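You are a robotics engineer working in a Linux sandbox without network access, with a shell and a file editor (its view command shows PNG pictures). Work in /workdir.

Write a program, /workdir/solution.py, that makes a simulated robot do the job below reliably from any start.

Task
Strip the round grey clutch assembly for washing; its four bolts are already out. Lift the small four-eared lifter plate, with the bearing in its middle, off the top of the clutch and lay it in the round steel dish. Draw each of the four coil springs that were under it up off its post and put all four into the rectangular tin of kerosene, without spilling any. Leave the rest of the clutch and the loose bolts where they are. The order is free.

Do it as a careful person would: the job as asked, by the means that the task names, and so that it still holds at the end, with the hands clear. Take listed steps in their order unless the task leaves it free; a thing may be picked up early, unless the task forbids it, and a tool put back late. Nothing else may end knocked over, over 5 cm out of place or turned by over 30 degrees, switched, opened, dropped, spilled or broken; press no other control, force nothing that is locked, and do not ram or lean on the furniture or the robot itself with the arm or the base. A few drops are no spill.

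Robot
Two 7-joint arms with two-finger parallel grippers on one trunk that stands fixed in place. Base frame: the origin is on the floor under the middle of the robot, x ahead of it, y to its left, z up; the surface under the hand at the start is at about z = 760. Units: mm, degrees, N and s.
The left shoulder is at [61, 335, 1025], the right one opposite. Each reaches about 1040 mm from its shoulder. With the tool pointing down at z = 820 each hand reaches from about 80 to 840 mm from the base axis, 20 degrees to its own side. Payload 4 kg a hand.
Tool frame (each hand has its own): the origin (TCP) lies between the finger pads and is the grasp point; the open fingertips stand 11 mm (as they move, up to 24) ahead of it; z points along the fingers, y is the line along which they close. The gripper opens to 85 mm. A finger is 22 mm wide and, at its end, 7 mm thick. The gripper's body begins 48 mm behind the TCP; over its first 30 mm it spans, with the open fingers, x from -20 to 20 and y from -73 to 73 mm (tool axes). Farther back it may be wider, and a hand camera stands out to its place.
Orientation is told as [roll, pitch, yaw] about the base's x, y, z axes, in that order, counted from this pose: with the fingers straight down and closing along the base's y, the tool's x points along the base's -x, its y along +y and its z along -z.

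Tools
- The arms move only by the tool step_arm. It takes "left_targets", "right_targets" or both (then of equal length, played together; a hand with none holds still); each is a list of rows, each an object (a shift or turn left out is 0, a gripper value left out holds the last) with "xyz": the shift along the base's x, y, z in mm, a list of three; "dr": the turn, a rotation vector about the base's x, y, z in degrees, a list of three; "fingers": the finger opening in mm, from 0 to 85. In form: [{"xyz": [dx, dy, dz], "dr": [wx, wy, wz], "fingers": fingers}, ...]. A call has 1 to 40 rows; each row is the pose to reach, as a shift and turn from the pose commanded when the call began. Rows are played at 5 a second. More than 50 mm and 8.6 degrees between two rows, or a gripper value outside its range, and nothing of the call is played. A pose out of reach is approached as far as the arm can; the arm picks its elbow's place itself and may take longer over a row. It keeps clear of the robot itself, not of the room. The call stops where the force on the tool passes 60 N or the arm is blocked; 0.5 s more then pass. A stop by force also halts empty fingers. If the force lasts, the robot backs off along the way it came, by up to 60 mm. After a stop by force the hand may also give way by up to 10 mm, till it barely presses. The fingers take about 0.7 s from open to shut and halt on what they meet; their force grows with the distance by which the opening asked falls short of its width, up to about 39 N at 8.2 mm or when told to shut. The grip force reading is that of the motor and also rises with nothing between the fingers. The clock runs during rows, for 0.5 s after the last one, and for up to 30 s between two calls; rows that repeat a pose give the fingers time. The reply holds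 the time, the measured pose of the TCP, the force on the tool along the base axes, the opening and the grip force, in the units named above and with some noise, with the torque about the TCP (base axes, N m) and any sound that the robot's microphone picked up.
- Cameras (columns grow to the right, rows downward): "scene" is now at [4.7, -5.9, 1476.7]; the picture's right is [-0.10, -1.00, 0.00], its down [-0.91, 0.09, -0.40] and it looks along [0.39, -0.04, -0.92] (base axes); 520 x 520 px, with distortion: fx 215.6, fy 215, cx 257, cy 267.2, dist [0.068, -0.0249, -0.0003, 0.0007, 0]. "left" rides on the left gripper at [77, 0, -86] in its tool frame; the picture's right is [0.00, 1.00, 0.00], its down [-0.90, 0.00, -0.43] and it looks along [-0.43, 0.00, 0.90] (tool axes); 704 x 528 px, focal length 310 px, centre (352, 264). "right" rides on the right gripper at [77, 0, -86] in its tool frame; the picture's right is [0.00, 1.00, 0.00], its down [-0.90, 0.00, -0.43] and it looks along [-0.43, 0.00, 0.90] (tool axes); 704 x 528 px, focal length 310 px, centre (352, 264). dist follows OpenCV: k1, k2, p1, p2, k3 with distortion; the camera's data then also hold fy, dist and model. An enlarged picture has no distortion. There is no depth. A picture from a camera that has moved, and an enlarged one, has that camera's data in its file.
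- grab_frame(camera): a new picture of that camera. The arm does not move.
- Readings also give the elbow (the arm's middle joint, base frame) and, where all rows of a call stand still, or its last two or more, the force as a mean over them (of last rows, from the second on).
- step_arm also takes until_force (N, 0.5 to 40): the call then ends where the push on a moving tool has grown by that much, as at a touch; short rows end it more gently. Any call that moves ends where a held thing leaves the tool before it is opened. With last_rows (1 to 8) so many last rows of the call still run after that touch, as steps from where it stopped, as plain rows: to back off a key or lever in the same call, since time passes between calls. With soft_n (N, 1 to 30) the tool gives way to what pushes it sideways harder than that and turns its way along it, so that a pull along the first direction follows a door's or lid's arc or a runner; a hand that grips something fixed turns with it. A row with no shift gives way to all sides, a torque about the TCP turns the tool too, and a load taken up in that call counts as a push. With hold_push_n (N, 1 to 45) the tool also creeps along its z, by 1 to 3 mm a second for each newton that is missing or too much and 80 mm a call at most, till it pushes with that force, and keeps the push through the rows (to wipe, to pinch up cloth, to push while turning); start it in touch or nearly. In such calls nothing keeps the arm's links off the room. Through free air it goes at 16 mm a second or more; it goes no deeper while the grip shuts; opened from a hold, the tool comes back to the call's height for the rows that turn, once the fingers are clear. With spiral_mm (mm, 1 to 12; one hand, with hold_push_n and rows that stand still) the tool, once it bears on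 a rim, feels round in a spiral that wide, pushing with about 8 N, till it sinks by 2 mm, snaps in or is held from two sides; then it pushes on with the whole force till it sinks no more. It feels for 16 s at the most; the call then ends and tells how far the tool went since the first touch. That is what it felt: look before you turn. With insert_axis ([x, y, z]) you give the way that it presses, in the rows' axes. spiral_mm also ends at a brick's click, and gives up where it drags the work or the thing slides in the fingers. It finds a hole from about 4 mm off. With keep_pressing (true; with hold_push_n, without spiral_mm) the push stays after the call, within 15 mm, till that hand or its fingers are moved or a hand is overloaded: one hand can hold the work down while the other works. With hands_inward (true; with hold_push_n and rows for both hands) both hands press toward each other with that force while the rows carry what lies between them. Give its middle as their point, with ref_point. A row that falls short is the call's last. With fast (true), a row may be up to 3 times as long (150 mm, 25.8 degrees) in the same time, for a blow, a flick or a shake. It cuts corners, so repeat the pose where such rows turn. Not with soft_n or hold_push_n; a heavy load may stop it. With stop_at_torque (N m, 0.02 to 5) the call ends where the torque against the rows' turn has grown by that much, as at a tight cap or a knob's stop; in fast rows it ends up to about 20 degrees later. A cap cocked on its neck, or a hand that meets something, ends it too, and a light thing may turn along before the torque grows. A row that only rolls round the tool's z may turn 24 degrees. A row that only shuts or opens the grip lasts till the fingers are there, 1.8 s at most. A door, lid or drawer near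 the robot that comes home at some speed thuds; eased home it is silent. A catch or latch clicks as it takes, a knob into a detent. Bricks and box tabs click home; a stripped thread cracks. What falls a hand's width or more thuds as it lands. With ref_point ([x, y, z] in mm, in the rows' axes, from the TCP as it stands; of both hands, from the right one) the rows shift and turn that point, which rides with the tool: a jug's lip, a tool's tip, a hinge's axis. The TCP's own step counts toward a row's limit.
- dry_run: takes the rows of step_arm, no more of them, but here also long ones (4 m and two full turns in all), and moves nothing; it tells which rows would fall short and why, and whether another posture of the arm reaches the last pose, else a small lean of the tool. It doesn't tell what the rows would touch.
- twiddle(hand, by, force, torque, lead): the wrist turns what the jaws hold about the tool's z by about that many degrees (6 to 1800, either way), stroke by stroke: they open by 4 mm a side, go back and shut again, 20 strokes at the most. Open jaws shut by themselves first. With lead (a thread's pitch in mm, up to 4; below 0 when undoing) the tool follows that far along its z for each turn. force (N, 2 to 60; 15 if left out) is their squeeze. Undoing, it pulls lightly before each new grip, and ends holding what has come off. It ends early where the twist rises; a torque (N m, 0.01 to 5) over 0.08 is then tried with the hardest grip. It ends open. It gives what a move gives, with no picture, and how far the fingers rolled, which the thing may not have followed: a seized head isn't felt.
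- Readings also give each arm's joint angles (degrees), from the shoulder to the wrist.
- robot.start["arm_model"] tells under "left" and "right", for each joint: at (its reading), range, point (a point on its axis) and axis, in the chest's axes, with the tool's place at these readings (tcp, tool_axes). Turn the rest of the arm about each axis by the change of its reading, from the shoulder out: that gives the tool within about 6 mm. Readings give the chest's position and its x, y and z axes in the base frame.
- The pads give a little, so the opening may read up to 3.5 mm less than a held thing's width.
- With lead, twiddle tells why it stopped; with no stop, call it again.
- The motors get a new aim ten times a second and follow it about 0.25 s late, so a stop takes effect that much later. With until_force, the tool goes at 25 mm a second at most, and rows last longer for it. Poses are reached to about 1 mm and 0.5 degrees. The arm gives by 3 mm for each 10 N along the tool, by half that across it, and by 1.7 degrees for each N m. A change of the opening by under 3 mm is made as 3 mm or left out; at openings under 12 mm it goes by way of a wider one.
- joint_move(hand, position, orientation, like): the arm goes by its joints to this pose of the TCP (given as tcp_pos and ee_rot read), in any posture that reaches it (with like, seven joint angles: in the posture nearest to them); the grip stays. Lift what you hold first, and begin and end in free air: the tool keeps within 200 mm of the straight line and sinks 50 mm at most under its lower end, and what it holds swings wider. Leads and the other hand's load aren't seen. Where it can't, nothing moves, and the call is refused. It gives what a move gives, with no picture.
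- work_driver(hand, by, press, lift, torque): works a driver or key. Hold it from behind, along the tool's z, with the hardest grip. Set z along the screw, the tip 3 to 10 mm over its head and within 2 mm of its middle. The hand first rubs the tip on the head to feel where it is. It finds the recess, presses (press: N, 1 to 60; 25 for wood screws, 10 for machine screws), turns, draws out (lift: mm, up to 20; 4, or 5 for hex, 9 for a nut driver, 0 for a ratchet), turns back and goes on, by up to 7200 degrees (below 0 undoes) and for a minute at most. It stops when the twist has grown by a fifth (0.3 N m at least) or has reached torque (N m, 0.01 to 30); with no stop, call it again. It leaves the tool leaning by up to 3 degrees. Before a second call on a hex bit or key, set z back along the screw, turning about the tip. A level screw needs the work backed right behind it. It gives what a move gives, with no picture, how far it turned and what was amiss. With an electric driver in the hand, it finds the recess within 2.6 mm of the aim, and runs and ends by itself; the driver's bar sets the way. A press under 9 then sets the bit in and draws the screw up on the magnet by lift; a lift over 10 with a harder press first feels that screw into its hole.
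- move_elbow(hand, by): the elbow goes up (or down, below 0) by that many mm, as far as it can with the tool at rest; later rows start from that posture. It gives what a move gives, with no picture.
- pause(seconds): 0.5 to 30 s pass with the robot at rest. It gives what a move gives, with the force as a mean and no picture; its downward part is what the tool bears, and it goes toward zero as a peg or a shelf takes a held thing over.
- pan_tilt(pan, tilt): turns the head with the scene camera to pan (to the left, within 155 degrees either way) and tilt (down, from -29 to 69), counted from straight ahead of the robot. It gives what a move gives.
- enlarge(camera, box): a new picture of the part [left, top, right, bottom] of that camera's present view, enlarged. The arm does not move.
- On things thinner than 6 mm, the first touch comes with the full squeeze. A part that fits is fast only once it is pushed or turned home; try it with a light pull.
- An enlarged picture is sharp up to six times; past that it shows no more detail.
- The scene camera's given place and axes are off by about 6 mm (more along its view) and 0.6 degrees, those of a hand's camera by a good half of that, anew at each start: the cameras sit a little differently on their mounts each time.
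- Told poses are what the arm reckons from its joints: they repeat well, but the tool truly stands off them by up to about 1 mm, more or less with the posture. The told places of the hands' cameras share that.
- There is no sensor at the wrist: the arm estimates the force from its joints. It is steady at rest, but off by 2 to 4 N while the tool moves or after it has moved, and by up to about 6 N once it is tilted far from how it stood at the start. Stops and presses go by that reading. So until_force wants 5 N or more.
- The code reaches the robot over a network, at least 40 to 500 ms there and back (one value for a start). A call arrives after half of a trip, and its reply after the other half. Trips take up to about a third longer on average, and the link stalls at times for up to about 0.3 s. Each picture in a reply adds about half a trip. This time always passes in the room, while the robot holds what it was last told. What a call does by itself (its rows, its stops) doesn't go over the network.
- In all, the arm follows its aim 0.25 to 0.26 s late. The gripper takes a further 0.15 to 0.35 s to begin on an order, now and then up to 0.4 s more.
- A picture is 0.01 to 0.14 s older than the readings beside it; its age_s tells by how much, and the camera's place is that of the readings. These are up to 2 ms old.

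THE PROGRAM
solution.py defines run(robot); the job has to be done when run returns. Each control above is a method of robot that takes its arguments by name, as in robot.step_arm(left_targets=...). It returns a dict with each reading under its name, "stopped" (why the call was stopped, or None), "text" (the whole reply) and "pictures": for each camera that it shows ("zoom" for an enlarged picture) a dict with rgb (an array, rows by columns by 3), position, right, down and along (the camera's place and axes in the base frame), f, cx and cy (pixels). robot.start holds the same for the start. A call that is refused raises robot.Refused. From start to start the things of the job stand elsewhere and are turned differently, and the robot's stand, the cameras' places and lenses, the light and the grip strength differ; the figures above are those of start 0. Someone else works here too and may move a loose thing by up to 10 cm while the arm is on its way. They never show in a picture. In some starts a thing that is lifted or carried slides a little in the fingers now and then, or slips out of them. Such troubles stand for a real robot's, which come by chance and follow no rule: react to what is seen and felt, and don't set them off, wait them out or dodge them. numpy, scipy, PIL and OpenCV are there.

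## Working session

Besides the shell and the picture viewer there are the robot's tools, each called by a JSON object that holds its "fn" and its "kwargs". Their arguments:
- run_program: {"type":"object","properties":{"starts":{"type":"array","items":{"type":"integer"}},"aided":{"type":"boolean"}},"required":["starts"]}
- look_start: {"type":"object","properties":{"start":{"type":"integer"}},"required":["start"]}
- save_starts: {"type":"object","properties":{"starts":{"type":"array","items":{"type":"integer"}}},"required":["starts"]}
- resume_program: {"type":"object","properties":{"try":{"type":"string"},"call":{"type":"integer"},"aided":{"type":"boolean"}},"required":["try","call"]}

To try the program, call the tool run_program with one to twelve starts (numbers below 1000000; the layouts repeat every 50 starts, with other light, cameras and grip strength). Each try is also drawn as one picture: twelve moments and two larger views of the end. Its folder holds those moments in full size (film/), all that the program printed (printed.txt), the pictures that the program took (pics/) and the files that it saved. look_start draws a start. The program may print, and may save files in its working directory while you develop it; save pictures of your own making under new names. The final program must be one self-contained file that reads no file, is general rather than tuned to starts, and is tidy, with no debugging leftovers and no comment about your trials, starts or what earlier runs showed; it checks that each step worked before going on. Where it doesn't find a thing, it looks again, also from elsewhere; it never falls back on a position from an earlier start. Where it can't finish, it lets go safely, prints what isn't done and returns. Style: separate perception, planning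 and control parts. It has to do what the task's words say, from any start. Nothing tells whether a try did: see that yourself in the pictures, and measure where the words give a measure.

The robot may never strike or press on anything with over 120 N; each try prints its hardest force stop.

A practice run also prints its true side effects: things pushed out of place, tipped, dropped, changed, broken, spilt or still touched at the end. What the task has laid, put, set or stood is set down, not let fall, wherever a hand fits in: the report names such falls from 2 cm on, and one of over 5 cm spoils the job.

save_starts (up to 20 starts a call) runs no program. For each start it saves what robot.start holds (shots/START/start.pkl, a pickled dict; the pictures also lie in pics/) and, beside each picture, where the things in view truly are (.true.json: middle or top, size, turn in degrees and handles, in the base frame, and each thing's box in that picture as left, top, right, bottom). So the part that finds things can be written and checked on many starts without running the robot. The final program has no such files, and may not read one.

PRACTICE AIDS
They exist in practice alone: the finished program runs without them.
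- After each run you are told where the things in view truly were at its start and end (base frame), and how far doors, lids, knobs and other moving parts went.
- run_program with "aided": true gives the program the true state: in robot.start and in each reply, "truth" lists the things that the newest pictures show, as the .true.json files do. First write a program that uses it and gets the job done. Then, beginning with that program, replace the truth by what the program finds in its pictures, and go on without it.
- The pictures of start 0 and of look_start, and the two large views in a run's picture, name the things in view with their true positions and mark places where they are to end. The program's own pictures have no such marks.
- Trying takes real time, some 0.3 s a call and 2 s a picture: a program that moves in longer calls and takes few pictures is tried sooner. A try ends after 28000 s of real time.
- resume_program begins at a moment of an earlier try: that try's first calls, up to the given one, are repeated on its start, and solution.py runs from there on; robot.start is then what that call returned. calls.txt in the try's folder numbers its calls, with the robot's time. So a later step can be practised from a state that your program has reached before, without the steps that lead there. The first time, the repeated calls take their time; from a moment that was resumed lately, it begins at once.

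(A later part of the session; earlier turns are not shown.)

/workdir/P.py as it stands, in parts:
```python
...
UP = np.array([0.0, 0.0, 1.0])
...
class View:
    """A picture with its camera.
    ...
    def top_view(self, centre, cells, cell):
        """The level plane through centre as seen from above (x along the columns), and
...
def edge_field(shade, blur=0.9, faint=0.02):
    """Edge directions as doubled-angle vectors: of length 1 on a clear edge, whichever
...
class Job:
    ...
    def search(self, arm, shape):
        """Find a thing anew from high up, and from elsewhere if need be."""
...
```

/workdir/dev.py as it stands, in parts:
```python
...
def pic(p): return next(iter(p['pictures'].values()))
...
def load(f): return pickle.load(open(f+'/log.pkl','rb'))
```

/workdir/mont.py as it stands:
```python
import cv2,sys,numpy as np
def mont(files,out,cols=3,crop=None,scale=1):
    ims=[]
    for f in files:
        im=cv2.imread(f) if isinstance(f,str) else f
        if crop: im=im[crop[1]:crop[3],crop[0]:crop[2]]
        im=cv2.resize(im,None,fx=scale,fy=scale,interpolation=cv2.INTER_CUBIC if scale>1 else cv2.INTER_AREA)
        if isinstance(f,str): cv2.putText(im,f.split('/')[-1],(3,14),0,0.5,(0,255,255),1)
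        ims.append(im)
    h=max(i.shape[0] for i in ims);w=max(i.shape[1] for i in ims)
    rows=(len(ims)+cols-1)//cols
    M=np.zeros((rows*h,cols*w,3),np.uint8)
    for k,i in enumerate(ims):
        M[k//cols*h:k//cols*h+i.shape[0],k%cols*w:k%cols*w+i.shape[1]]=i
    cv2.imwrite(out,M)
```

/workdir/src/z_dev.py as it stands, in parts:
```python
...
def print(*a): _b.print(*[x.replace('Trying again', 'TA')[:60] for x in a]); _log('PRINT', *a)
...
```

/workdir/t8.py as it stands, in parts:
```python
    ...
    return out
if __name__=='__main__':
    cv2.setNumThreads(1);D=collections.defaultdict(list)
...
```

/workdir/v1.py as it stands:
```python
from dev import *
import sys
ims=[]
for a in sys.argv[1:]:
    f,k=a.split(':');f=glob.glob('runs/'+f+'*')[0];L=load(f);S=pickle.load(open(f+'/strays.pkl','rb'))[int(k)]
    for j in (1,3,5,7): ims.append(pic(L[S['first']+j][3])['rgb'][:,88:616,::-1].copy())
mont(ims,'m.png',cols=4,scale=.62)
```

{"fn": "run_program", "kwargs": {"starts": [157,158,159,160,161,162], "aided": true}}

```text
start 157: the program ran to its end; ended at 113 s after 65 calls; force stops 0; side effects: none; picture: runs/016_start157/film.png
truly, at the start (base frame, mm): clutch lifter plate middle [550.0, -1.0, 804.0], turned -90.0 degrees; parts dish top [401.0, -215.0, 774.0], turned 169.0 degrees; worn clutch spring middle [568.0, -19.0, 785.0], turned -90.0 degrees; kerosene wash tin middle [513.0, 186.0, 797.0], turned 89.0 degrees; worn clutch spring middle [568.0, 18.0, 785.0], turned -90.0 degrees; worn clutch spring middle [532.0, 18.0, 785.0], turned -90.0 degrees; worn clutch spring middle [532.0, -18.0, 785.0], turned -90.0 degrees; steel parts dish middle [401.0, -215.0, 781.0], turned 169.0 degrees; lifter bearing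 ring middle [550.0, 0.0, 804.0], turned to 0.0 degrees (shut 0.0, open 360.0); ribbed clutch hub middle [550.0, 0.0, 778.0], turned -90.0 degrees; clutch pressure plate middle [550.0, 0.0, 780.0], turned -90.0 degrees; clutch bolt middle [690.0, -119.0, 771.0], turned -90.0 degrees
truly, at the end (base frame, mm): clutch lifter plate middle [402.0, -216.0, 778.0], turned -110.0 degrees; parts dish top [401.0, -215.0, 774.0], turned 169.0 degrees; kerosene wash tin middle [513.0, 186.0, 797.0], turned 89.0 degrees; worn clutch spring middle [568.0, 18.0, 785.0], turned -91.0 degrees; worn clutch spring middle [532.0, 18.0, 785.0], turned -90.0 degrees; worn clutch spring middle [532.0, -18.0, 785.0], turned -90.0 degrees; lifter bearing ring middle [402.0, -215.0, 778.0], turned to -17.5 degrees (shut 0.0, open 360.0); steel parts dish middle [401.0, -215.0, 781.0], turned 169.0 degrees
truly, parts that move: lifter bearing ring turns from 0 (shut) to 360 (open) degrees: 0 at the start, -17.7 to 0 on the way, -17.5 at the end; main bearing ring turns from 0 (shut) to 360 (open) degrees: 0 at the start, 0 to 0 on the way, 0 at the end
TA: injected at 50.
  at -52,-70,2 t0 0.87 | true -51,-71,3 t0
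plate True
clock 113.3 calls 65

start 158: the program ran to its end; ended at 433 s after 244 calls; force stops 0; side effects: none; picture: runs/016_start158/film.png
truly, at the start (base frame, mm): clutch lifter plate middle [600.0, 49.0, 804.0], turned -90.0 degrees; parts dish top [491.0, -210.0, 774.0], turned 59.0 degrees; worn clutch spring middle [618.0, 31.0, 785.0], turned -90.0 degrees; kerosene wash tin middle [478.0, 317.0, 797.0], turned -130.0 degrees; worn clutch spring middle [618.0, 68.0, 785.0], turned -90.0 degrees; worn clutch spring middle [582.0, 68.0, 785.0], turned -90.0 degrees; worn clutch spring middle [582.0, 31.0, 785.0], turned -90.0 degrees; steel parts dish middle [491.0, -210.0, 781.0], turned 59.0 degrees; lifter bearing ring middle [600.0, 50.0, 804.0], turned to 0.0 degrees (shut 0.0, open 360.0); ribbed clutch hub middle [600.0, 50.0, 778.0], turned -90.0 degrees; clutch pressure plate middle [600.0, 50.0, 780.0], turned -90.0 degrees; clutch bolt middle [740.0, -69.0, 771.0], turned -90.0 degrees
truly, at the end (base frame, mm): clutch lifter plate middle [584.0, 11.0, 800.0], turned -92.0 degrees; parts dish top [491.0, -210.0, 774.0], turned 59.0 degrees; worn clutch spring middle [618.0, 31.0, 785.0], turned -90.0 degrees; kerosene wash tin middle [478.0, 317.0, 797.0], turned -130.0 degrees; worn clutch spring middle [618.0, 68.0, 785.0], turned -90.0 degrees; worn clutch spring middle [582.0, 68.0, 785.0], turned -90.0 degrees; worn clutch spring middle [582.0, 32.0, 785.0], turned -90.0 degrees; steel parts dish middle [491.0, -210.0, 781.0], turned 59.0 degrees
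truly, parts that move: lifter bearing ring turns from 0 (shut) to 360 (open) degrees: 0 at the start, -0.4 to 0 on the way, -0.4 at the end; main bearing ring turns from 0 (shut) to 360 (open) degrees: 0 at the start, 0 to 0 on the way, 0 at the end; connecting rod turns from 0 (shut) to 360 (open) degrees: 0 at the start, 0 to 0 on the way, 0 at the end
TA: injected at 56.
  at -153,-207,32 t82 0.69 -140,-199,35 t87 0.69 | true 
  at 32,-45,29 t61 0.65 | true -17,-40,39 t17
TA: there is no room for the fingers round the lifter plate.
  at -141,-199,34 t86 0.71 -156,-210,32 t82 0.69 | true 
  at 27,-50,30 t61 0.66 | true -17,-40,39 t17
TA: there is no room for the fingers round the lifter plate.
  at -137,-197,33 t87 0.71 -158,-213,31 t83 0.69 | true 
  at 33,-47,25 t61 0.67 | true -17,-40,39 t17
TA: there is no room for the fingers round the lifter plate.
  at -137,-197,34 t87 0.72 -161,-215,28 t82 0.70 | true 
  at 27,-49,29 t62 0.66 | true -17,-40,39 t17
TA: there is no room for the fingers round the lifter plate.
plate False
clock 432.9 calls 244

start 159: the program ran to its end; ended at 385 s after 249 calls; force stops 0; side effects: none; picture: runs/016_start159/film.png
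truly, at the start (base frame, mm): clutch lifter plate middle [600.0, -51.0, 804.0], turned -90.0 degrees; parts dish top [433.0, -307.0, 774.0], turned -110.0 degrees; worn clutch spring middle [618.0, -69.0, 785.0], turned -90.0 degrees; kerosene wash tin middle [545.0, 263.0, 797.0], turned 46.0 degrees; worn clutch spring middle [618.0, -32.0, 785.0], turned -90.0 degrees; worn clutch spring middle [582.0, -32.0, 785.0], turned -90.0 degrees; worn clutch spring middle [582.0, -69.0, 785.0], turned -90.0 degrees; steel parts dish middle [433.0, -307.0, 781.0], turned -110.0 degrees; lifter bearing ring middle [600.0, -50.0, 804.0], turned to 0.0 degrees (shut 0.0, open 360.0); ribbed clutch hub middle [600.0, -50.0, 778.0], turned -90.0 degrees; clutch pressure plate middle [600.0, -50.0, 780.0], turned -90.0 degrees; clutch bolt middle [740.0, -169.0, 771.0], turned -90.0 degrees
truly, at the end (base frame, mm): clutch lifter plate middle [602.0, -127.0, 764.0], turned -77.0 degrees; parts dish top [433.0, -307.0, 774.0], turned -110.0 degrees; worn clutch spring middle [617.0, -59.0, 785.0], turned -89.0 degrees; kerosene wash tin middle [545.0, 263.0, 797.0], turned 46.0 degrees; worn clutch spring middle [617.0, -23.0, 785.0], turned -89.0 degrees; worn clutch spring middle [580.0, -23.0, 785.0], turned -89.0 degrees; worn clutch spring middle [581.0, -60.0, 785.0], turned -89.0 degrees; steel parts dish middle [433.0, -307.0, 781.0], turned -110.0 degrees
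truly, parts that move: lifter bearing ring turns from 0 (shut) to 360 (open) degrees: 0 at the start, 0 to 3.1 on the way, 3.1 at the end; main bearing ring turns from 0 (shut) to 360 (open) degrees: 0 at the start, 0 to 0 on the way, 0 at the end; connecting rod turns from 0 (shut) to 360 (open) degrees: 0 at the start, 0 to 0 on the way, 0 at the end
TA: injected at 64.
  at -100,-232,30 t78 0.68 -215,-207,29 t80 0.67 | true 
  at 24,-54,26 t61 0.71 | true -28,-73,18 t36
TA: there is no room for the fingers round the lifter plate.
  at -195,-194,33 t85 0.69 -102,-227,29 t78 0.67 | true 
  at 23,-57,25 t62 0.71 | true -28,-73,18 t36
TA: there is no room for the fingers round the lifter plate.
  at -197,-195,35 t81 0.69 -101,-230,30 t78 0.67 | true 
  at 22,-61,21 t62 0.73 | true -28,-74,18 t36
TA: there is no room for the fingers round the lifter plate.
  at -196,-196,35 t85 0.69 -102,-229,32 t78 0.67 | true 
  at 19,-54,33 t64 0.71 | true -29,-73,18 t36
TA: the fingers didn't shut on the part.
plate False
clock 384.5 calls 249

start 160: the program ran to its end; ended at 139 s after 74 calls; force stops 0; side effects: lifter tipped; picture: runs/016_start160/film.png
truly, at the start (base frame, mm): clutch lifter plate middle [650.0, 49.0, 804.0], turned -90.0 degrees; parts dish top [730.0, -415.0, 774.0], turned 166.0 degrees; kerosene wash tin middle [643.0, 398.0, 797.0], turned -85.0 degrees; worn clutch spring middle [668.0, 68.0, 785.0], turned -90.0 degrees; worn clutch spring middle [632.0, 68.0, 785.0], turned -90.0 degrees; worn clutch spring middle [632.0, 31.0, 785.0], turned -90.0 degrees; lifter bearing ring middle [650.0, 50.0, 804.0], turned to 0.0 degrees (shut 0.0, open 360.0); ribbed clutch hub middle [650.0, 50.0, 778.0], turned -90.0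 degrees; clutch pressure plate middle [650.0, 50.0, 780.0], turned -90.0 degrees
truly, at the end (base frame, mm): clutch lifter plate middle [731.0, -415.0, 778.0], turned -45.0 degrees; parts dish top [730.0, -415.0, 774.0], turned 166.0 degrees; kerosene wash tin middle [643.0, 398.0, 797.0], turned -85.0 degrees; worn clutch spring middle [668.0, 68.0, 785.0], turned -90.0 degrees; worn clutch spring middle [632.0, 68.0, 785.0], turned -90.0 degrees; worn clutch spring middle [632.0, 32.0, 785.0], turned -90.0 degrees; lifter bearing ring middle [730.0, -415.0, 778.0], turned to -1.4 degrees (shut 0.0, open 360.0); steel parts dish middle [730.0, -415.0, 781.0], turned 166.0 degrees; clutch bolt middle [828.0, -114.0, 765.0], turned -5.0 degrees; clutch bolt middle [853.0, -114.0, 765.0], turned 57.0 degrees; clutch bolt middle [790.0, -69.0, 771.0], turned -90.0 degrees; clutch bolt middle [856.0, -73.0, 765.0], turned 35.0 degrees; slide sandal middle [1098.0, -260.0, 798.0], turned -23.0 degrees; low wooden stool middle [631.0, -830.0, 797.0], turned -107.0 degrees
truly, parts that move: lifter bearing ring turns from 0 (shut) to 360 (open) degrees: 0 at the start, -1.4 to 0 on the way, -1.4 at the end; left carton flap turns from 0 (shut) to 200 (open) degrees: 183.1 at the start, 183.1 to 183.1 on the way, 183.1 at the end; front carton flap turns from 0 (shut) to 200 (open) degrees: 176.1 at the start, 176.1 to 176.1 on the way, 176.1 at the end; main bearing ring turns from 0 (shut) to 360 (open) degrees: 0 at the start, 0 to 0 on the way, 0 at the end; connecting rod turns from 0 (shut) to 360 (open) degrees: 0 at the start, 0 to 0 on the way, 0 at the end
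TA: injected at 67.
  at -66,-89,6 t0 0.89 | true -65,-88,3 t180
70 rise/slide [730.7, -416.6, 832.3] ['stopped in row 2 (right hand): the held thing left the tool; the comma']
TA: the part slipped in the fingers.
TA: the part slipped in the fingers.
TA: the part slipped in the fingers.
TA: the part slipped in the fingers.
The right hand isn't clear: the part slipped in the fingers.
plate False
clock 138.6 calls 74

start 161: the program ran to its end; ended at 175 s after 97 calls; force stops 0; side effects: none; picture: runs/016_start161/film.png
truly, at the start (base frame, mm): clutch lifter plate middle [550.0, 49.0, 804.0], turned -90.0 degrees; parts dish top [545.0, -141.0, 774.0], turned -99.0 degrees; worn clutch spring middle [568.0, 31.0, 785.0], turned -90.0 degrees; kerosene wash tin middle [482.0, 366.0, 797.0], turned 27.0 degrees; worn clutch spring middle [568.0, 68.0, 785.0], turned -90.0 degrees; worn clutch spring middle [532.0, 68.0, 785.0], turned -90.0 degrees; worn clutch spring middle [532.0, 32.0, 785.0], turned -90.0 degrees; steel parts dish middle [545.0, -141.0, 781.0], turned -99.0 degrees; lifter bearing ring middle [550.0, 50.0, 804.0], turned to 0.0 degrees (shut 0.0, open 360.0); ribbed clutch hub middle [550.0, 50.0, 778.0], turned -90.0 degrees; clutch pressure plate middle [550.0, 50.0, 780.0], turned -90.0 degrees; clutch bolt middle [690.0, -69.0, 771.0], turned -90.0 degrees
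truly, at the end (base frame, mm): clutch lifter plate middle [543.0, -143.0, 778.0], turned -92.0 degrees; parts dish top [545.0, -141.0, 774.0], turned -99.0 degrees; worn clutch spring middle [568.0, 31.0, 785.0], turned -91.0 degrees; kerosene wash tin middle [482.0, 366.0, 797.0], turned 27.0 degrees; worn clutch spring middle [568.0, 68.0, 785.0], turned -90.0 degrees; worn clutch spring middle [532.0, 68.0, 785.0], turned -90.0 degrees; worn clutch spring middle [532.0, 31.0, 785.0], turned -90.0 degrees
truly, parts that move: lifter bearing ring turns from 0 (shut) to 360 (open) degrees: 0 at the start, -0.3 to 0 on the way, -0.3 at the end; main bearing ring turns from 0 (shut) to 360 (open) degrees: 0 at the start, 0 to 0 on the way, 0 at the end; connecting rod turns from 0 (shut) to 360 (open) degrees: 0 at the start, 0 to 0 on the way, 0 at the end
TA: injected at 43.
  at 1,-36,40 t14 0.66 | true 2,-37,40 t16
plate True
clock 175.0 calls 97

start 162: the program ran to its end; ended at 294 s after 194 calls; force stops 0; side effects: none; picture: runs/016_start162/film.png
truly, at the start (base frame, mm): clutch lifter plate middle [650.0, -51.0, 804.0], turned -90.0 degrees; parts dish top [657.0, -490.0, 774.0], turned -142.0 degrees; worn clutch spring middle [668.0, -68.0, 785.0], turned -90.0 degrees; kerosene wash tin middle [625.0, 303.0, 797.0], turned -97.0 degrees; worn clutch spring middle [632.0, -32.0, 785.0], turned -90.0 degrees; worn clutch spring middle [632.0, -68.0, 785.0], turned -90.0 degrees; lifter bearing ring middle [650.0, -50.0, 804.0], turned to 0.0 degrees (shut 0.0, open 360.0); ribbed clutch hub middle [650.0, -50.0, 778.0], turned -90.0 degrees; clutch pressure plate middle [650.0, -50.0, 780.0], turned -90.0 degrees
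truly, at the end (base frame, mm): clutch lifter plate middle [658.0, -458.0, 778.0], turned 178.0 degrees; parts dish top [655.0, -487.0, 774.0], turned -143.0 degrees; worn clutch spring middle [668.0, -68.0, 785.0], turned -90.0 degrees; kerosene wash tin middle [625.0, 303.0, 797.0], turned -97.0 degrees; worn clutch spring middle [668.0, -32.0, 785.0], turned -90.0 degrees; worn clutch spring middle [632.0, -32.0, 785.0], turned -90.0 degrees; worn clutch spring middle [632.0, -68.0, 785.0], turned -91.0 degrees; lifter bearing ring middle [659.0, -458.0, 778.0], turned to -0.8 degrees (shut 0.0, open 360.0); steel parts dish middle [655.0, -487.0, 781.0], turned -143.0 degrees
truly, parts that move: lifter bearing ring turns from 0 (shut) to 360 (open) degrees: 0 at the start, -0.8 to 0 on the way, -0.8 at the end; main bearing ring turns from 0 (shut) to 360 (open) degrees: 0 at the start, 0 to 0 on the way, 0 at the end; connecting rod turns from 0 (shut) to 360 (open) degrees: 0 at the start, 0 to 0 on the way, 0 at the end
TA: injected at 63.
  at 22,-82,3 t0 0.87 | true 21,-85,3 t0
55 travel/glide [662.0, -352.4, 832.5] ['stopped in row 10 (right hand): the held thing left the tool; the comm']
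TA: the part slipped in the fingers.
  at 14,-253,2 t0 0.88 | true 13,-255,3 t0
84 rise/slide [664.3, -301.6, 832.5] ['stopped in row 3 (right hand): the held thing left the tool; the comma']
TA: the part slipped in the fingers.
  at 19,-244,4 t0 0.92 | true 18,-247,3 t0
114 travel/glide [658.3, -487.9, 832.6] ['stopped in row 8 (right hand): the held thing left the tool; the comma']
TA: the part slipped in the fingers.
  at 39,-510,29 t54 0.64 | true 10,-373,45 t0
TA: the fingers didn't shut on the part.
plate False
clock 293.6 calls 194
```

```bash
cd /workdir && for s in 162 160; do grep -A7 "GRASP plate" runs/016_start$s/log.txt | sed -e 's/np.float64//g; s/ e [0-9]* j .*\] \[/ [/' | cut -c1-200 | tail -n +9; done
```

```text
--
GRASP plate Grasp(tips=array([ 670.70811825, -132.81683255,  761.72376089]), yaw=(-109.99999999999997), opening=(82.34686238507227), width=(71.34686238507227), gap=0.7, hang=0.0, radius=(35.7559785210
49 travel/glide r 75.0 [670.3, -131.9, 875.3] [-0.3, 0.0, -110.1] F [-1.7, 1.8, -0.3] w 82.5 []
50 lower/_feel_down r 81.6 [671.6, -132.3, 772.0] [0.0, 0.2, -110.1] F [-2.0, 0.6, 1.7] w 82.9 ['stopped in row 30 (right hand): the force on the tool changed by as much as was asked; the commanded po
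51 rise/slide r 82.3 [670.9, -132.5, 776.0] [0.2, 0.2, -110.1] F [-0.7, -0.1, -0.1] w 82.5 []
52 _take/take/grip/set_fingers r 84.6 [670.8, -132.0, 776.5] [0.1, 0.2, -110.1] F [-1.0, 1.3, 0.2] w 70.3 []
53 rise/slide r 86.0 [671.2, -132.3, 790.5] [0.2, 0.2, -110.1] F [-0.5, 0.4, -0.5] w 70.3 []
54 rise/slide r 87.1 [671.2, -132.8, 832.7] [0.2, 0.2, -110.1] F [-1.3, 1.7, 0.0] w 70.3 []
55 travel/glide r 89.7 [662.0, -352.4, 832.5] [0.3, 0.0, -110.0] F [-0.9, 0.9, -0.7] w 20.4 ['stopped in row 10 (right hand): the held thing left the tool; the commanded pose is now the measured one']
--
GRASP plate Grasp(tips=array([ 663.97190755, -300.78165895,  761.72376089]), yaw=(-116.0), opening=85.0, width=(71.34686238507226), gap=0.7, hang=0.0, radius=(35.75597852108092), leeway=(28.6047828168
79 travel/glide r 117.1 [663.7, -300.8, 876.8] [0.3, 0.2, -116.0] F [-0.2, 0.5, 0.8] w 84.7 []
80 lower/_feel_down r 123.8 [664.5, -301.1, 771.1] [0.0, 0.1, -116.0] F [-1.5, -0.1, 1.3] w 85.1 ['stopped in row 30 (right hand): the force on the tool changed by as much as was asked; the commanded 
81 rise/slide r 124.5 [664.3, -300.8, 776.5] [0.2, 0.2, -116.0] F [-0.3, 1.9, -0.8] w 84.7 []
82 _take/take/grip/set_fingers r 126.4 [664.1, -300.7, 776.6] [0.0, 0.1, -116.0] F [-0.7, 0.4, 0.3] w 70.3 []
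83 rise/slide r 127.8 [663.8, -301.1, 791.3] [0.1, 0.2, -116.0] F [0.0, 0.6, -0.8] w 70.3 []
84 rise/slide r 129.2 [664.3, -301.6, 832.5] [-0.1, 0.1, -116.0] F [-1.0, 1.4, 0.3] w 35.5 ['stopped in row 3 (right hand): the held thing left the tool; the commanded pose is now the measured one']
85 transfer/deliver/still_holds/set_fingers r 130.2 [664.3, -301.6, 832.6] [-0.1, 0.1, -116.0] F [-0.9, 1.6, 0.3] w 0.0 []
--
GRASP plate Grasp(tips=array([ 668.67517615, -291.88126244,  761.72376089]), yaw=(-30.0), opening=85.0, width=(71.34686238507227), gap=0.7, hang=0.0, radius=(35.75597852108092), leeway=(28.60478281686
108 travel/glide r 161.0 [668.7, -292.3, 875.6] [0.0, -0.2, -30.3] F [-1.5, 0.9, -0.3] w 85.1 []
109 lower/_feel_down r 167.3 [668.7, -292.1, 771.3] [0.0, 0.2, -30.2] F [-1.5, 1.3, 1.4] w 85.1 ['stopped in row 29 (right hand): the force on the tool changed by as much as was asked; the commanded p
110 rise/slide r 168.1 [668.8, -291.9, 776.6] [0.0, 0.1, -30.2] F [-0.7, 0.8, 0.4] w 85.1 []
111 _take/take/grip/set_fingers r 170.0 [668.9, -292.0, 776.7] [0.0, 0.1, -30.2] F [-0.7, 0.6, 0.8] w 70.3 []
112 rise/slide r 171.4 [668.8, -292.0, 790.5] [0.0, 0.1, -30.2] F [-1.2, 2.9, -1.3] w 70.3 []
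113 rise/slide r 172.7 [668.5, -291.6, 833.1] [-0.1, 0.1, -30.3] F [-0.9, 0.7, 0.2] w 70.3 []
114 travel/glide r 174.8 [658.3, -487.9, 832.6] [0.2, 0.3, -30.2] F [-0.8, 1.8, 0.4] w 58.8 ['stopped in row 8 (right hand): the held thing left the tool; the commanded pose is now the measured one']
--
GRASP plate Grasp(tips=array([ 691.78450283, -563.21131887,  781.11528569]), yaw=-63.704114175151545, opening=(72.31901491804042), width=(64.31901491804042), gap=None, hang=(17.596926394276238), radiu
189 travel/glide r 281.0 [692.7, -562.1, 876.1] [-0.1, 0.2, -63.9] F [0.4, 0.4, 0.6] w 72.9 []
190 lower/_feel_down r 286.3 [691.9, -563.4, 799.0] [0.1, -0.1, -63.9] F [-1.5, 0.8, 0.3] w 72.9 []
191 _take/take/grip/set_fingers r 288.1 [691.6, -563.8, 798.9] [0.1, -0.1, -63.9] F [1.1, 0.0, 1.1] w 0.0 []
192 take/grip/release/set_fingers r 289.9 [691.6, -563.7, 798.3] [0.1, -0.1, -63.8] F [-1.0, 1.5, 0.1] w 72.5 []
PRINT Trying again: the fingers didn't shut on the part.
193 rise/slide r 291.2 [691.0, -563.5, 876.1] [0.1, 0.0, -63.8] F [-0.8, 1.3, -1.0] w 72.5 []
194 travel/glide r 293.6 [439.2, -469.9, 1100.8] [0.1, -0.3, -63.7] F [-0.9, 1.2, -0.1] w 72.5 []
--
GRASP plate Grasp(tips=array([584.48023482, -40.60566326, 762.02376089]), yaw=(-92.0), opening=85.0, width=(71.34686238507226), gap=0.7, hang=0.0, radius=(35.75597852108092), leeway=(28.60478281686473
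49 travel/glide r 86.9 [585.0, -41.1, 876.8] [0.0, -0.1, -92.0] F [-1.2, 0.3, -1.1] w 85.0 []
50 lower/_feel_down r 93.8 [584.0, -40.4, 771.1] [0.0, 0.0, -92.2] F [-0.7, -0.1, 1.6] w 85.0 ['stopped in row 30 (right hand): the force on the tool changed by as much as was asked; the commanded pos
51 rise/slide r 94.8 [584.0, -40.4, 776.3] [-0.1, 0.0, -92.2] F [-1.5, 0.3, -0.5] w 85.0 []
52 _take/take/grip/set_fingers r 97.1 [584.2, -40.3, 776.9] [-0.1, 0.0, -92.2] F [-1.4, 0.6, -0.6] w 70.6 []
53 rise/slide r 98.7 [583.9, -40.4, 791.3] [0.0, 0.0, -92.2] F [0.0, 0.3, -2.3] w 70.6 []
54 rise/slide r 100.1 [584.0, -40.5, 832.7] [0.0, 0.0, -92.2] F [0.1, -0.8, -1.5] w 70.6 []
55 travel/glide r 104.5 [730.0, -415.8, 832.5] [0.0, 0.3, -92.1] F [-0.3, 0.5, -1.6] w 70.6 []
--
GRASP plate Grasp(tips=array([ 730.7675    , -416.95075   ,  776.02376089]), yaw=-91.19154175472241, opening=85.0, width=71.4, gap=0.7, hang=0.0, radius=35.7, leeway=4.5)
65 travel/glide r 118.9 [730.3, -417.0, 876.1] [0.0, -0.3, -91.7] F [-0.5, -0.1, -1.5] w 85.3 []
66 lower/_feel_down r 125.2 [731.4, -416.7, 785.0] [-0.1, -0.1, -91.7] F [0.7, 0.2, 1.7] w 85.3 ['stopped in row 27 (right hand): the force on the tool changed by as much as was asked; the commanded p
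67 rise/slide r 126.2 [730.8, -416.9, 790.5] [0.0, -0.2, -91.7] F [0.5, 0.8, 0.0] w 85.3 []
68 _take/take/grip/set_fingers r 128.5 [730.9, -417.2, 790.9] [-0.1, 0.2, -91.2] F [-0.5, 0.7, 0.0] w 70.6 []
69 rise/slide r 130.1 [731.0, -416.8, 805.1] [-0.1, 0.2, -91.2] F [-0.9, 0.0, -2.4] w 70.6 []
70 rise/slide r 131.6 [730.7, -416.6, 832.3] [-0.1, 0.3, -91.2] F [-0.8, -0.5, 0.1] w 59.0 ['stopped in row 2 (right hand): the held thing left the tool; the commanded pose is now the measured one']
PRINT Trying again: the part slipped in the fingers.
```

```bash
cd /workdir && python3 - <<'E'
import glob,re
n=0
for f in sorted(glob.glob('runs/*/log.txt')):
    L=open(f).read().split('\n'); ev=[]; kind=None
    for l in L:
        if 'grip/set_fingers' in l or re.search(r'\bgrip\b',l[:60]):
            m=re.search(r' w ([\d.]+)',l)
            if m and float(m.group(1))>5 and 'release' not in l:
                w=float(m.group(1)); m2=re.search(r' [lr] ([\d.]+) \[([^\]]*)\]',l); z=float(m2.group(2).split(',')[2]) if m2 else 0
                ev.append(('P' if w>40 else 's')+('f' if w>40 and z<800 else ''))
        if 'INJECTED' in l and ev: ev[-1]+='(inj)'
        if 'left the tool' in l and ev: ev[-1]+='!SLIP'
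    n+=1
    if any('SLIP' in e for e in ev): print(f.split('/')[1],' '.join(ev))
print(n)
E
```

```text
005_start2 Pf Pf s s s!SLIP s s s s s
016_start160 P(inj) Pf Pf!SLIP
016_start162 P(inj) Pf!SLIP Pf!SLIP Pf!SLIP
66
```

```bash
cd /workdir && ls runs | tr '\n' ' '; echo; grep -l -i "left the tool\|slipped in" runs/*/log.txt runs/*/printed.txt runs/*/calls.txt 2>/dev/null; grep -h -i "left the tool" runs/*/log.txt | cut -c1-150
```

```text
002_start0 003_start0 004_start0 004_start1 004_start2 004_start3 004_start4 004_start5 005_start10 005_start11 005_start12 005_start13 005_start14 005_start15 005_start16 005_start2 005_start6 005_start7 005_start8 005_start9 006_start2 006_start8 007_start50 007_start51 007_start52 007_start53 007_start54 007_start55 007_start56 007_start57 007_start58 007_start59 007_start60 007_start61 008_start56 009_start100 009_start101 009_start102 009_start103 009_start104 009_start105 009_start106 009_start107 009_start108 009_start109 009_start110 009_start111 010_start112 010_start113 010_start114 010_start115 011_start112 011_start114 011_start115 011_start116 012_start117 012_start118 012_start119 012_start150 013_start151 013_start152 013_start153 013_start154 014_start153 014_start155 014_start156 015_start153 015_start155 015_start156 016_start157 016_start158 016_start159 016_start160 016_start161 016_start162 
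runs/005_start2/log.txt
runs/007_start56/log.txt
runs/007_start57/log.txt
runs/007_start61/log.txt
runs/009_start101/log.txt
runs/009_start108/log.txt
runs/010_start113/log.txt
runs/011_start115/log.txt
runs/012_start119/log.txt
runs/016_start160/log.txt
runs/016_start162/log.txt
runs/007_start56/printed.txt
runs/007_start57/printed.txt
runs/007_start61/printed.txt
runs/008_start56/printed.txt
runs/009_start101/printed.txt
runs/009_start108/printed.txt
runs/010_start113/printed.txt
runs/011_start115/printed.txt
runs/012_start119/printed.txt
runs/016_start160/printed.txt
runs/016_start162/printed.txt
go 100.3 [622.9, 142.8, 926.1] [0.0, 0.6, 135.3] F [0.1, -1.8, 0.7] w 0.0 33.5 ['heard: thud', 'stopped in row 7 (left hand): the held thing left the 
21 stow_plate/take/rise r 34.3 [550.7, -50.6, 827.8] [0.1, -0.3, -45.0] F [-0.1, -1.0, -0.4] w 51.6 j [19, 48, -21, 78, 19, 57, 92] ['stopped in row 4
58 stow_springs/take/rise l 99.9 [567.6, 18.9, 837.1] [0.2, 0.1, 148.4] F [-0.8, -0.7, 1.2] w 0.0 j [35, 50, 8, 70, -7, 61, 5] ['stopped in row 6 (lef
82 stow_springs/take/rise l 153.3 [568.2, 31.5, 834.4] [0.3, 0.0, 149.9] F [-1.3, 1.6, 0.7] w 0.0 j [34, 49, 7, 71, -7, 60, 4] ['stopped in row 5 (lef
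17 <module>/run/_collect/_drop r 35.5 [652.4, -55.8, 876.0] [-0.1, 0.2, -44.8] F [-0.2, 0.2, -1.4] w 0.0 j [20, 57, -14, 48, 12, 77, 105] ['stopped in
41 _collect/_drop/rise l 64.6 [581.7, 32.1, 897.9] [-0.3, 0.3, 150.3] F [1.1, 0.6, -0.4] w 0.0 j [36, 46, 13, 64, -10, 70, 6] ['stopped in row 3 (left
18 travel/rise r 36.5 [598.8, 50.9, 876.1] [0.4, 0.0, -44.8] F [-0.1, -0.4, 0.8] w 59.3 j [30, 58, -16, 46, 14, 77, 94] ['stopped in row 3 (right hand
33 set_down/lower r 71.2 [776.0, -323.4, 826.6] [0.5, -0.3, -45.2] F [-0.7, -0.3, 1.0] w 33.9 j [-2, 72, -17, 22, 16, 86, 131] ['stopped in row 11 (ri
18 travel/rise r 36.7 [649.9, -48.8, 875.7] [0.1, 0.1, -46.0] F [0.7, -0.3, 0.6] w 59.5 j [20, 57, -15, 48, 13, 77, 102] ['stopped in row 3 (right han
19 travel/glide r 34.1 [522.3, -100.2, 875.9] [0.0, -0.3, -44.8] F [-0.9, 0.9, 1.0] w 41.6 j [16, 39, -17, 86, 13, 57, 99] ['stopped in row 7 (right h
70 rise/slide r 131.6 [730.7, -416.6, 832.3] [-0.1, 0.3, -91.2] F [-0.8, -0.5, 0.1] w 59.0 e 1218 j [-11, 63, -10, 42, 9, 76, 92] ['stopped in row 2 (
55 travel/glide r 89.7 [662.0, -352.4, 832.5] [0.3, 0.0, -110.0] F [-0.9, 0.9, -0.7] w 20.4 e 1291 j [-5, 51, -5, 68, 5, 61, 69] ['stopped in row 10 (
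84 rise/slide r 129.2 [664.3, -301.6, 832.5] [-0.1, 0.1, -116.0] F [-1.0, 1.4, 0.3] w 35.5 e 1288 j [0, 51, -6, 67, 5, 62, 58] ['stopped in row 3 (rig
114 travel/glide r 174.8 [658.3, -487.9, 832.6] [0.2, 0.3, -30.2] F [-0.8, 1.8, 0.4] w 58.8 e 1262 j [-27, 56, -27, 62, 24, 67, 151] ['stopped in row 
```

```bash
cd /workdir && python3 - <<'E'
import glob,re
for f in sorted(glob.glob('runs/*/log.txt')):
    L=open(f).read().split('\n'); ev=[]
    for i,l in enumerate(L):
        if 'left the tool' in l: ev.append('SLIP')
        if 'INJECTED' in l: ev.append('inj')
        if 'set_down/release' in l or 'set_down/set_fingers' in l:
            p=L[i-1]; m=re.search(r' [lr] ([\d.]+) \[([^\]]*)\] \[([^\]]*)\].* w ([\d.]+)',p)
            if m: ev.append('%s%.0f/%.1f'%('P' if float(m.group(4))>40 else 's',float(m.group(2).split(',')[2])-760,float(m.group(4))))
    if ev and f>'runs/007' and f<'runs/009': print(f.split('/')[1],' '.join(ev))
    elif ev and f>'runs/010': print(f.split('/')[1],' '.join(ev))
E
```

```text
007_start50 P30/70.5 s50/15.6 s50/15.6 s50/15.6 s50/15.6
007_start51 P30/70.3 s48/15.5 s50/15.5 s49/15.5 s50/15.5
007_start52 P31/70.3 s49/15.5 s50/15.5 s49/15.5 s49/15.5
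007_start53 P31/70.5 s49/15.6 s48/15.6 s50/15.6 s49/15.6
007_start54 P30/70.4 s49/15.6 s50/15.6 s48/15.6 s47/15.6
007_start55 P31/70.3 s49/15.6 s49/15.6 s49/15.6 s49/15.6
007_start56 SLIP
007_start57 P30/70.4 s50/15.6 SLIP s49/15.6 s49/15.6 s46/15.6
007_start58 P30/70.5 s48/15.7 s49/15.7 s48/15.7 s48/15.7
007_start59 P30/70.4 s49/15.7 s48/15.7 s49/15.7 s51/15.7
007_start60 P30/70.3 s49/15.6 s49/15.6 s49/15.6 s50/15.6
007_start61 P30/70.0 s48/15.7 s48/15.7 s50/15.7 SLIP s49/15.7
010_start112 P31/70.5 inj inj inj s49/15.6
010_start113 SLIP SLIP s49/15.6 s49/15.6 s47/15.6 inj s48/15.6
010_start114 P32/70.5 inj inj s33/18.0 s51/15.5
010_start115 P30/70.4 inj inj inj
011_start112 P30/70.5 inj inj s49/15.6 s49/15.6 s50/15.6
011_start114 P32/70.5 inj s50/15.5 s50/15.5 s50/15.5
011_start115 SLIP P31/70.4 inj s47/15.7 s49/15.7 s50/15.7
011_start116 P30/70.5 inj inj s49/15.5 s49/15.5 s46/15.5
012_start117 P31/70.3 inj s48/15.6 s49/15.6 s49/15.6 s28/15.6
012_start118 P30/70.4 inj s32/18.1 s50/15.5 s50/15.5 s50/15.5
012_start119 SLIP inj s32/28.4 inj s50/15.6 s47/15.6
012_start150 P30/70.6 inj s42/15.5 inj s50/15.5 s49/15.5 s34/17.6
013_start151 inj P31/70.3 inj s49/15.6 s49/15.6 s50/15.6
013_start152 inj P31/70.5 inj s49/15.6 s48/15.6 s50/15.6
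013_start153 inj P30/70.4 inj s50/15.7 s47/15.7 s47/15.7
013_start154 inj inj s49/15.7 s49/15.7 s49/15.7
015_start153 inj P30/70.4 s49/15.7 s49/15.7 s48/15.7 s47/15.7
015_start155 inj s50/15.6 s50/15.6 s50/15.6 s50/15.6
015_start156 inj P30/70.4 P52/70.0 P31/69.7 s48/15.6 s49/15.6 s47/15.6 s45/15.6
016_start157 inj P31/70.6
016_start158 inj
016_start159 inj
016_start160 inj P31/70.6 SLIP
016_start161 inj P32/70.0
016_start162 inj SLIP SLIP SLIP
```

```bash
cd /workdir && cat dev.py; python3 - <<'E'
from dev import *
f='runs/016_start158';L=load(f);S=pickle.load(open(f+'/strays.pkl','rb'))
print([ (s['first'],s['point'].round()) for s in S])
print([x for x in L[S[1]['first']][3]['truth'] if 'lifter' in x['name']])
S=pickle.load(open('runs/016_start162/strays.pkl','rb'));print([ (s['first'],s['point'].round()) for s in S])
S=pickle.load(open('runs/016_start161/strays.pkl','rb'));print([ (s['first'],s['point'].round()) for s in S])
E
python3 v1.py 016_start158:1 016_start159:1 016_start162:3
```

```text
import pickle,numpy as np,cv2,glob
from mont import mont
def pic(p): return next(iter(p['pictures'].values()))
def proj(c,P):
    d=np.asarray(P)-c['position'];z=d@c['along']
    return np.stack([c['cx']+c['f']*(d@c['right'])/z,c['cy']+c['f']*(d@c['down'])/z],-1)
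def rect(c,ctr,z,half,res):
    g=np.arange(-half,half+1e-6,res);X,Y=np.meshgrid(ctr[0]+g,ctr[1]-g)
    uv=proj(c,np.stack([X,Y,np.full_like(X,z)],-1)).astype(np.float32)
    return cv2.remap(c['rgb'][...,::-1].copy(),uv[...,0]-.5,uv[...,1]-.5,cv2.INTER_CUBIC)
def grid(im,half,res,step=10):
    im=im.copy()
    for v in np.arange(-(half//step)*step,half+1,step):
        k=int(round((v+half)/res))
        cv2.line(im,(k,0),(k,8 if v%50 else 20),(0,255,255),1);cv2.line(im,(0,k),(8 if v%50 else 20,k),(0,255,255),1)
    return im
def T(p,name): 
    t=[t for t in p['truth'] if t['name']==name]
    return t[0] if t else None
def load(f): return pickle.load(open(f+'/log.pkl','rb'))
[(27, array([ 491., -208.,  803.])), (35, array([601.,  51., 792.])), (62, array([ 493., -209.,  803.])), (70, array([601.,  51., 792.])), (97, array([ 492., -208.,  803.])), (105, array([601.,  51., 792.])), (132, array([ 491., -208.,  803.])), (140, array([601.,  51., 792.]))]
[{'name': 'clutch lifter plate', 'centre': [584.0, 11.0, 800.0], 'size': [54.0, 55.0, 8.0], 'yaw': -92.0, 'tilt': 17, 'foot_top_z': [787.0, 813.0]}, {'name': 'lifter bearing ring', 'centre': [584.0, 12.0, 800.0], 'moves': 'turns', 'axis': [-0.06, -0.29, 0.96], 'pivot': [584.0, 13.0, 796.0], 'now': -0.4, 'shut_open': [0.0, 360.0]}]
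[(13, array([ 672., -129.,  764.])), (26, array([ 663., -300.,  764.])), (39, array([ 668., -292.,  764.])), (78, array([ 658., -489.,  803.])), (86, array([650., -48., 792.]))]
[(27, array([ 544., -141.,  803.])), (35, array([549.,  49., 792.]))]
```

View /workdir/m.png

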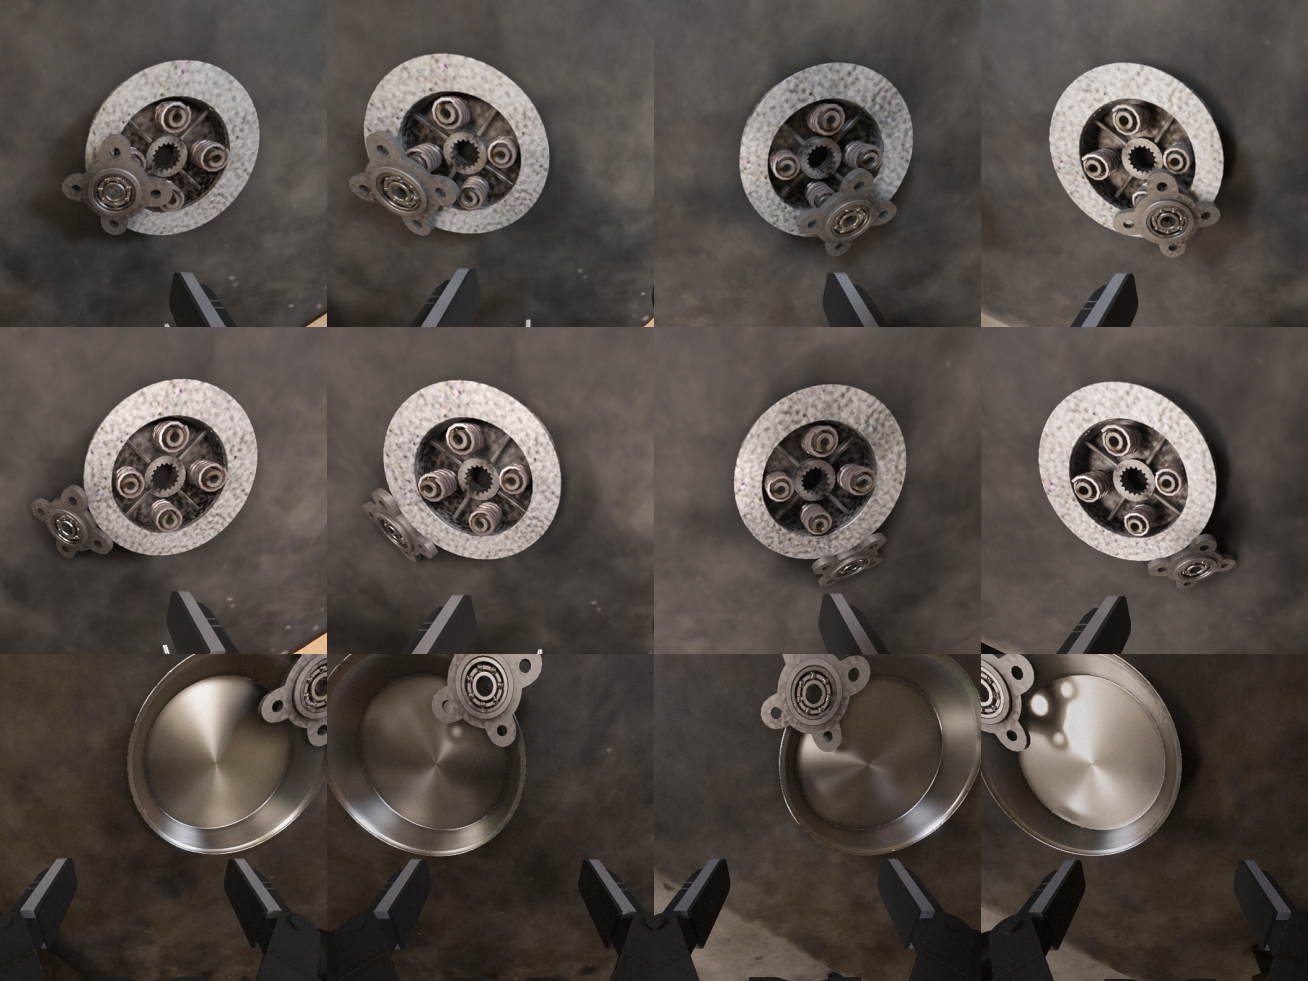

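```bash
cd /workdir && cat > t17.py <<'E'
from dev import *
import P
from P import *
def views_of(f,k):
    L=load(f);S=pickle.load(open(f+'/strays.pkl','rb'))[k]
    V=[View(pic(L[S['first']+j][3]),S['mount'],85) for j in (1,3,5,7)]
    tr=sum([L[S['first']+j][3]['truth'] for j in range(8)],[])
    return V,S,[x for x in tr if 'lifter' in x['name']][:2]
if __name__=='__main__':
  ims=[]
  for f,k in (('runs/016_start162',0),('runs/016_start160',0)):
    V,S,t=views_of(f,k);print(t, S['result'][0][0])
    c=S['result'][0][0]
    for h in (0,2,4,6,8):
        row=[]
        Fs=[v.top_view(c+(h-2)*UP,321,.15)[0] for v in V]
        m=np.mean(Fs,0)
        ims.append(np.dstack([np.clip((np.exp(m)-12)*1.5,0,255).astype(np.uint8)]*3))
        E=np.mean([edge_field(v.top_view(c+(h-2)*UP,161,.3)[0],1.2,.02) for v in V],0)
        y,x=np.mgrid[-80:81,-80:81]*.3; r=np.hypot(x,y);a=2*np.arctan2(y,x)
        s=E[...,0]*np.cos(a)+E[...,1]*np.sin(a)
        print(h,' '.join('%d'%(10*s[(r>=q-.25)&(r<q+.25)].mean()) for q in np.arange(4,23.1,.5)))
  mont(ims,'m.png',cols=5,scale=.8)
E
python3 t17.py
```

```text
[{'name': 'clutch lifter plate', 'centre': [671.0, -133.0, 764.0], 'size': [54.0, 55.0, 8.0], 'yaw': -156.0, 'tilt': 0, 'foot_top_z': [760.0, 768.0]}, {'name': 'lifter bearing ring', 'centre': [672.0, -132.0, 764.0], 'moves': 'turns', 'axis': [0.0, 0.0, 1.0], 'pivot': [672.0, -132.0, 760.0], 'now': -0.4, 'shut_open': [0.0, 360.0]}] [ 671.73417868 -129.99775469  764.02376089]
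0 4 5 7 7 6 5 6 6 5 4 5 4 4 4 5 5 6 6 6 5 5 4 5 5 5 5 5 4 3 2 2 2 2 1 1 2 2 3 2
2 6 8 7 7 7 6 5 5 5 4 4 4 3 4 5 5 5 6 6 7 5 4 4 5 5 5 4 4 4 3 3 2 1 0 0 1 3 4 4
4 7 8 8 7 7 7 6 5 5 5 3 2 4 5 5 5 6 6 6 6 7 6 4 3 4 4 4 6 5 3 2 2 0 0 0 2 4 5 3
6 5 9 9 8 6 6 7 5 4 5 4 3 5 5 4 6 7 5 5 6 8 8 4 1 1 4 6 6 4 3 2 1 1 0 1 3 4 3 2
8 5 7 8 7 6 7 6 5 4 3 4 4 4 5 5 6 6 5 6 7 7 7 3 1 2 5 6 4 4 3 2 1 1 2 2 2 2 2 2
[{'name': 'clutch lifter plate', 'centre': [585.0, -40.0, 764.0], 'size': [54.0, 55.0, 8.0], 'yaw': -46.0, 'tilt': 180, 'foot_top_z': [760.0, 768.0]}, {'name': 'lifter bearing ring', 'centre': [584.0, -40.0, 764.0], 'moves': 'turns', 'axis': [0.0, 0.0, -1.0], 'pivot': [584.0, -40.0, 768.0], 'now': -1.4, 'shut_open': [0.0, 360.0]}] [584.48023482 -40.60566326 767.32376089]
0 7 8 7 7 8 7 7 6 5 3 1 1 2 4 6 6 7 7 7 6 4 3 3 2 1 0 0 0 0 0 0 0 0 0 1 1 2 2 2
2 7 8 9 8 6 7 8 7 5 3 1 0 2 4 6 7 8 6 6 6 5 4 2 1 0 0 0 0 0 0 0 0 0 0 0 1 3 3 3
4 5 8 9 7 7 7 8 7 4 2 1 1 2 5 6 8 8 6 5 6 7 4 1 0 0 0 0 0 0 0 0 0 0 0 0 2 3 4 3
6 4 6 7 8 8 7 6 5 4 3 2 3 3 5 6 6 7 6 5 6 6 3 1 0 0 0 0 0 0 0 0 0 0 0 1 2 3 3 2
8 3 4 6 7 7 6 5 4 4 4 4 4 4 5 5 5 5 6 6 4 3 3 2 0 0 0 0 0 0 0 0 0 0 1 2 2 2 1 1
```

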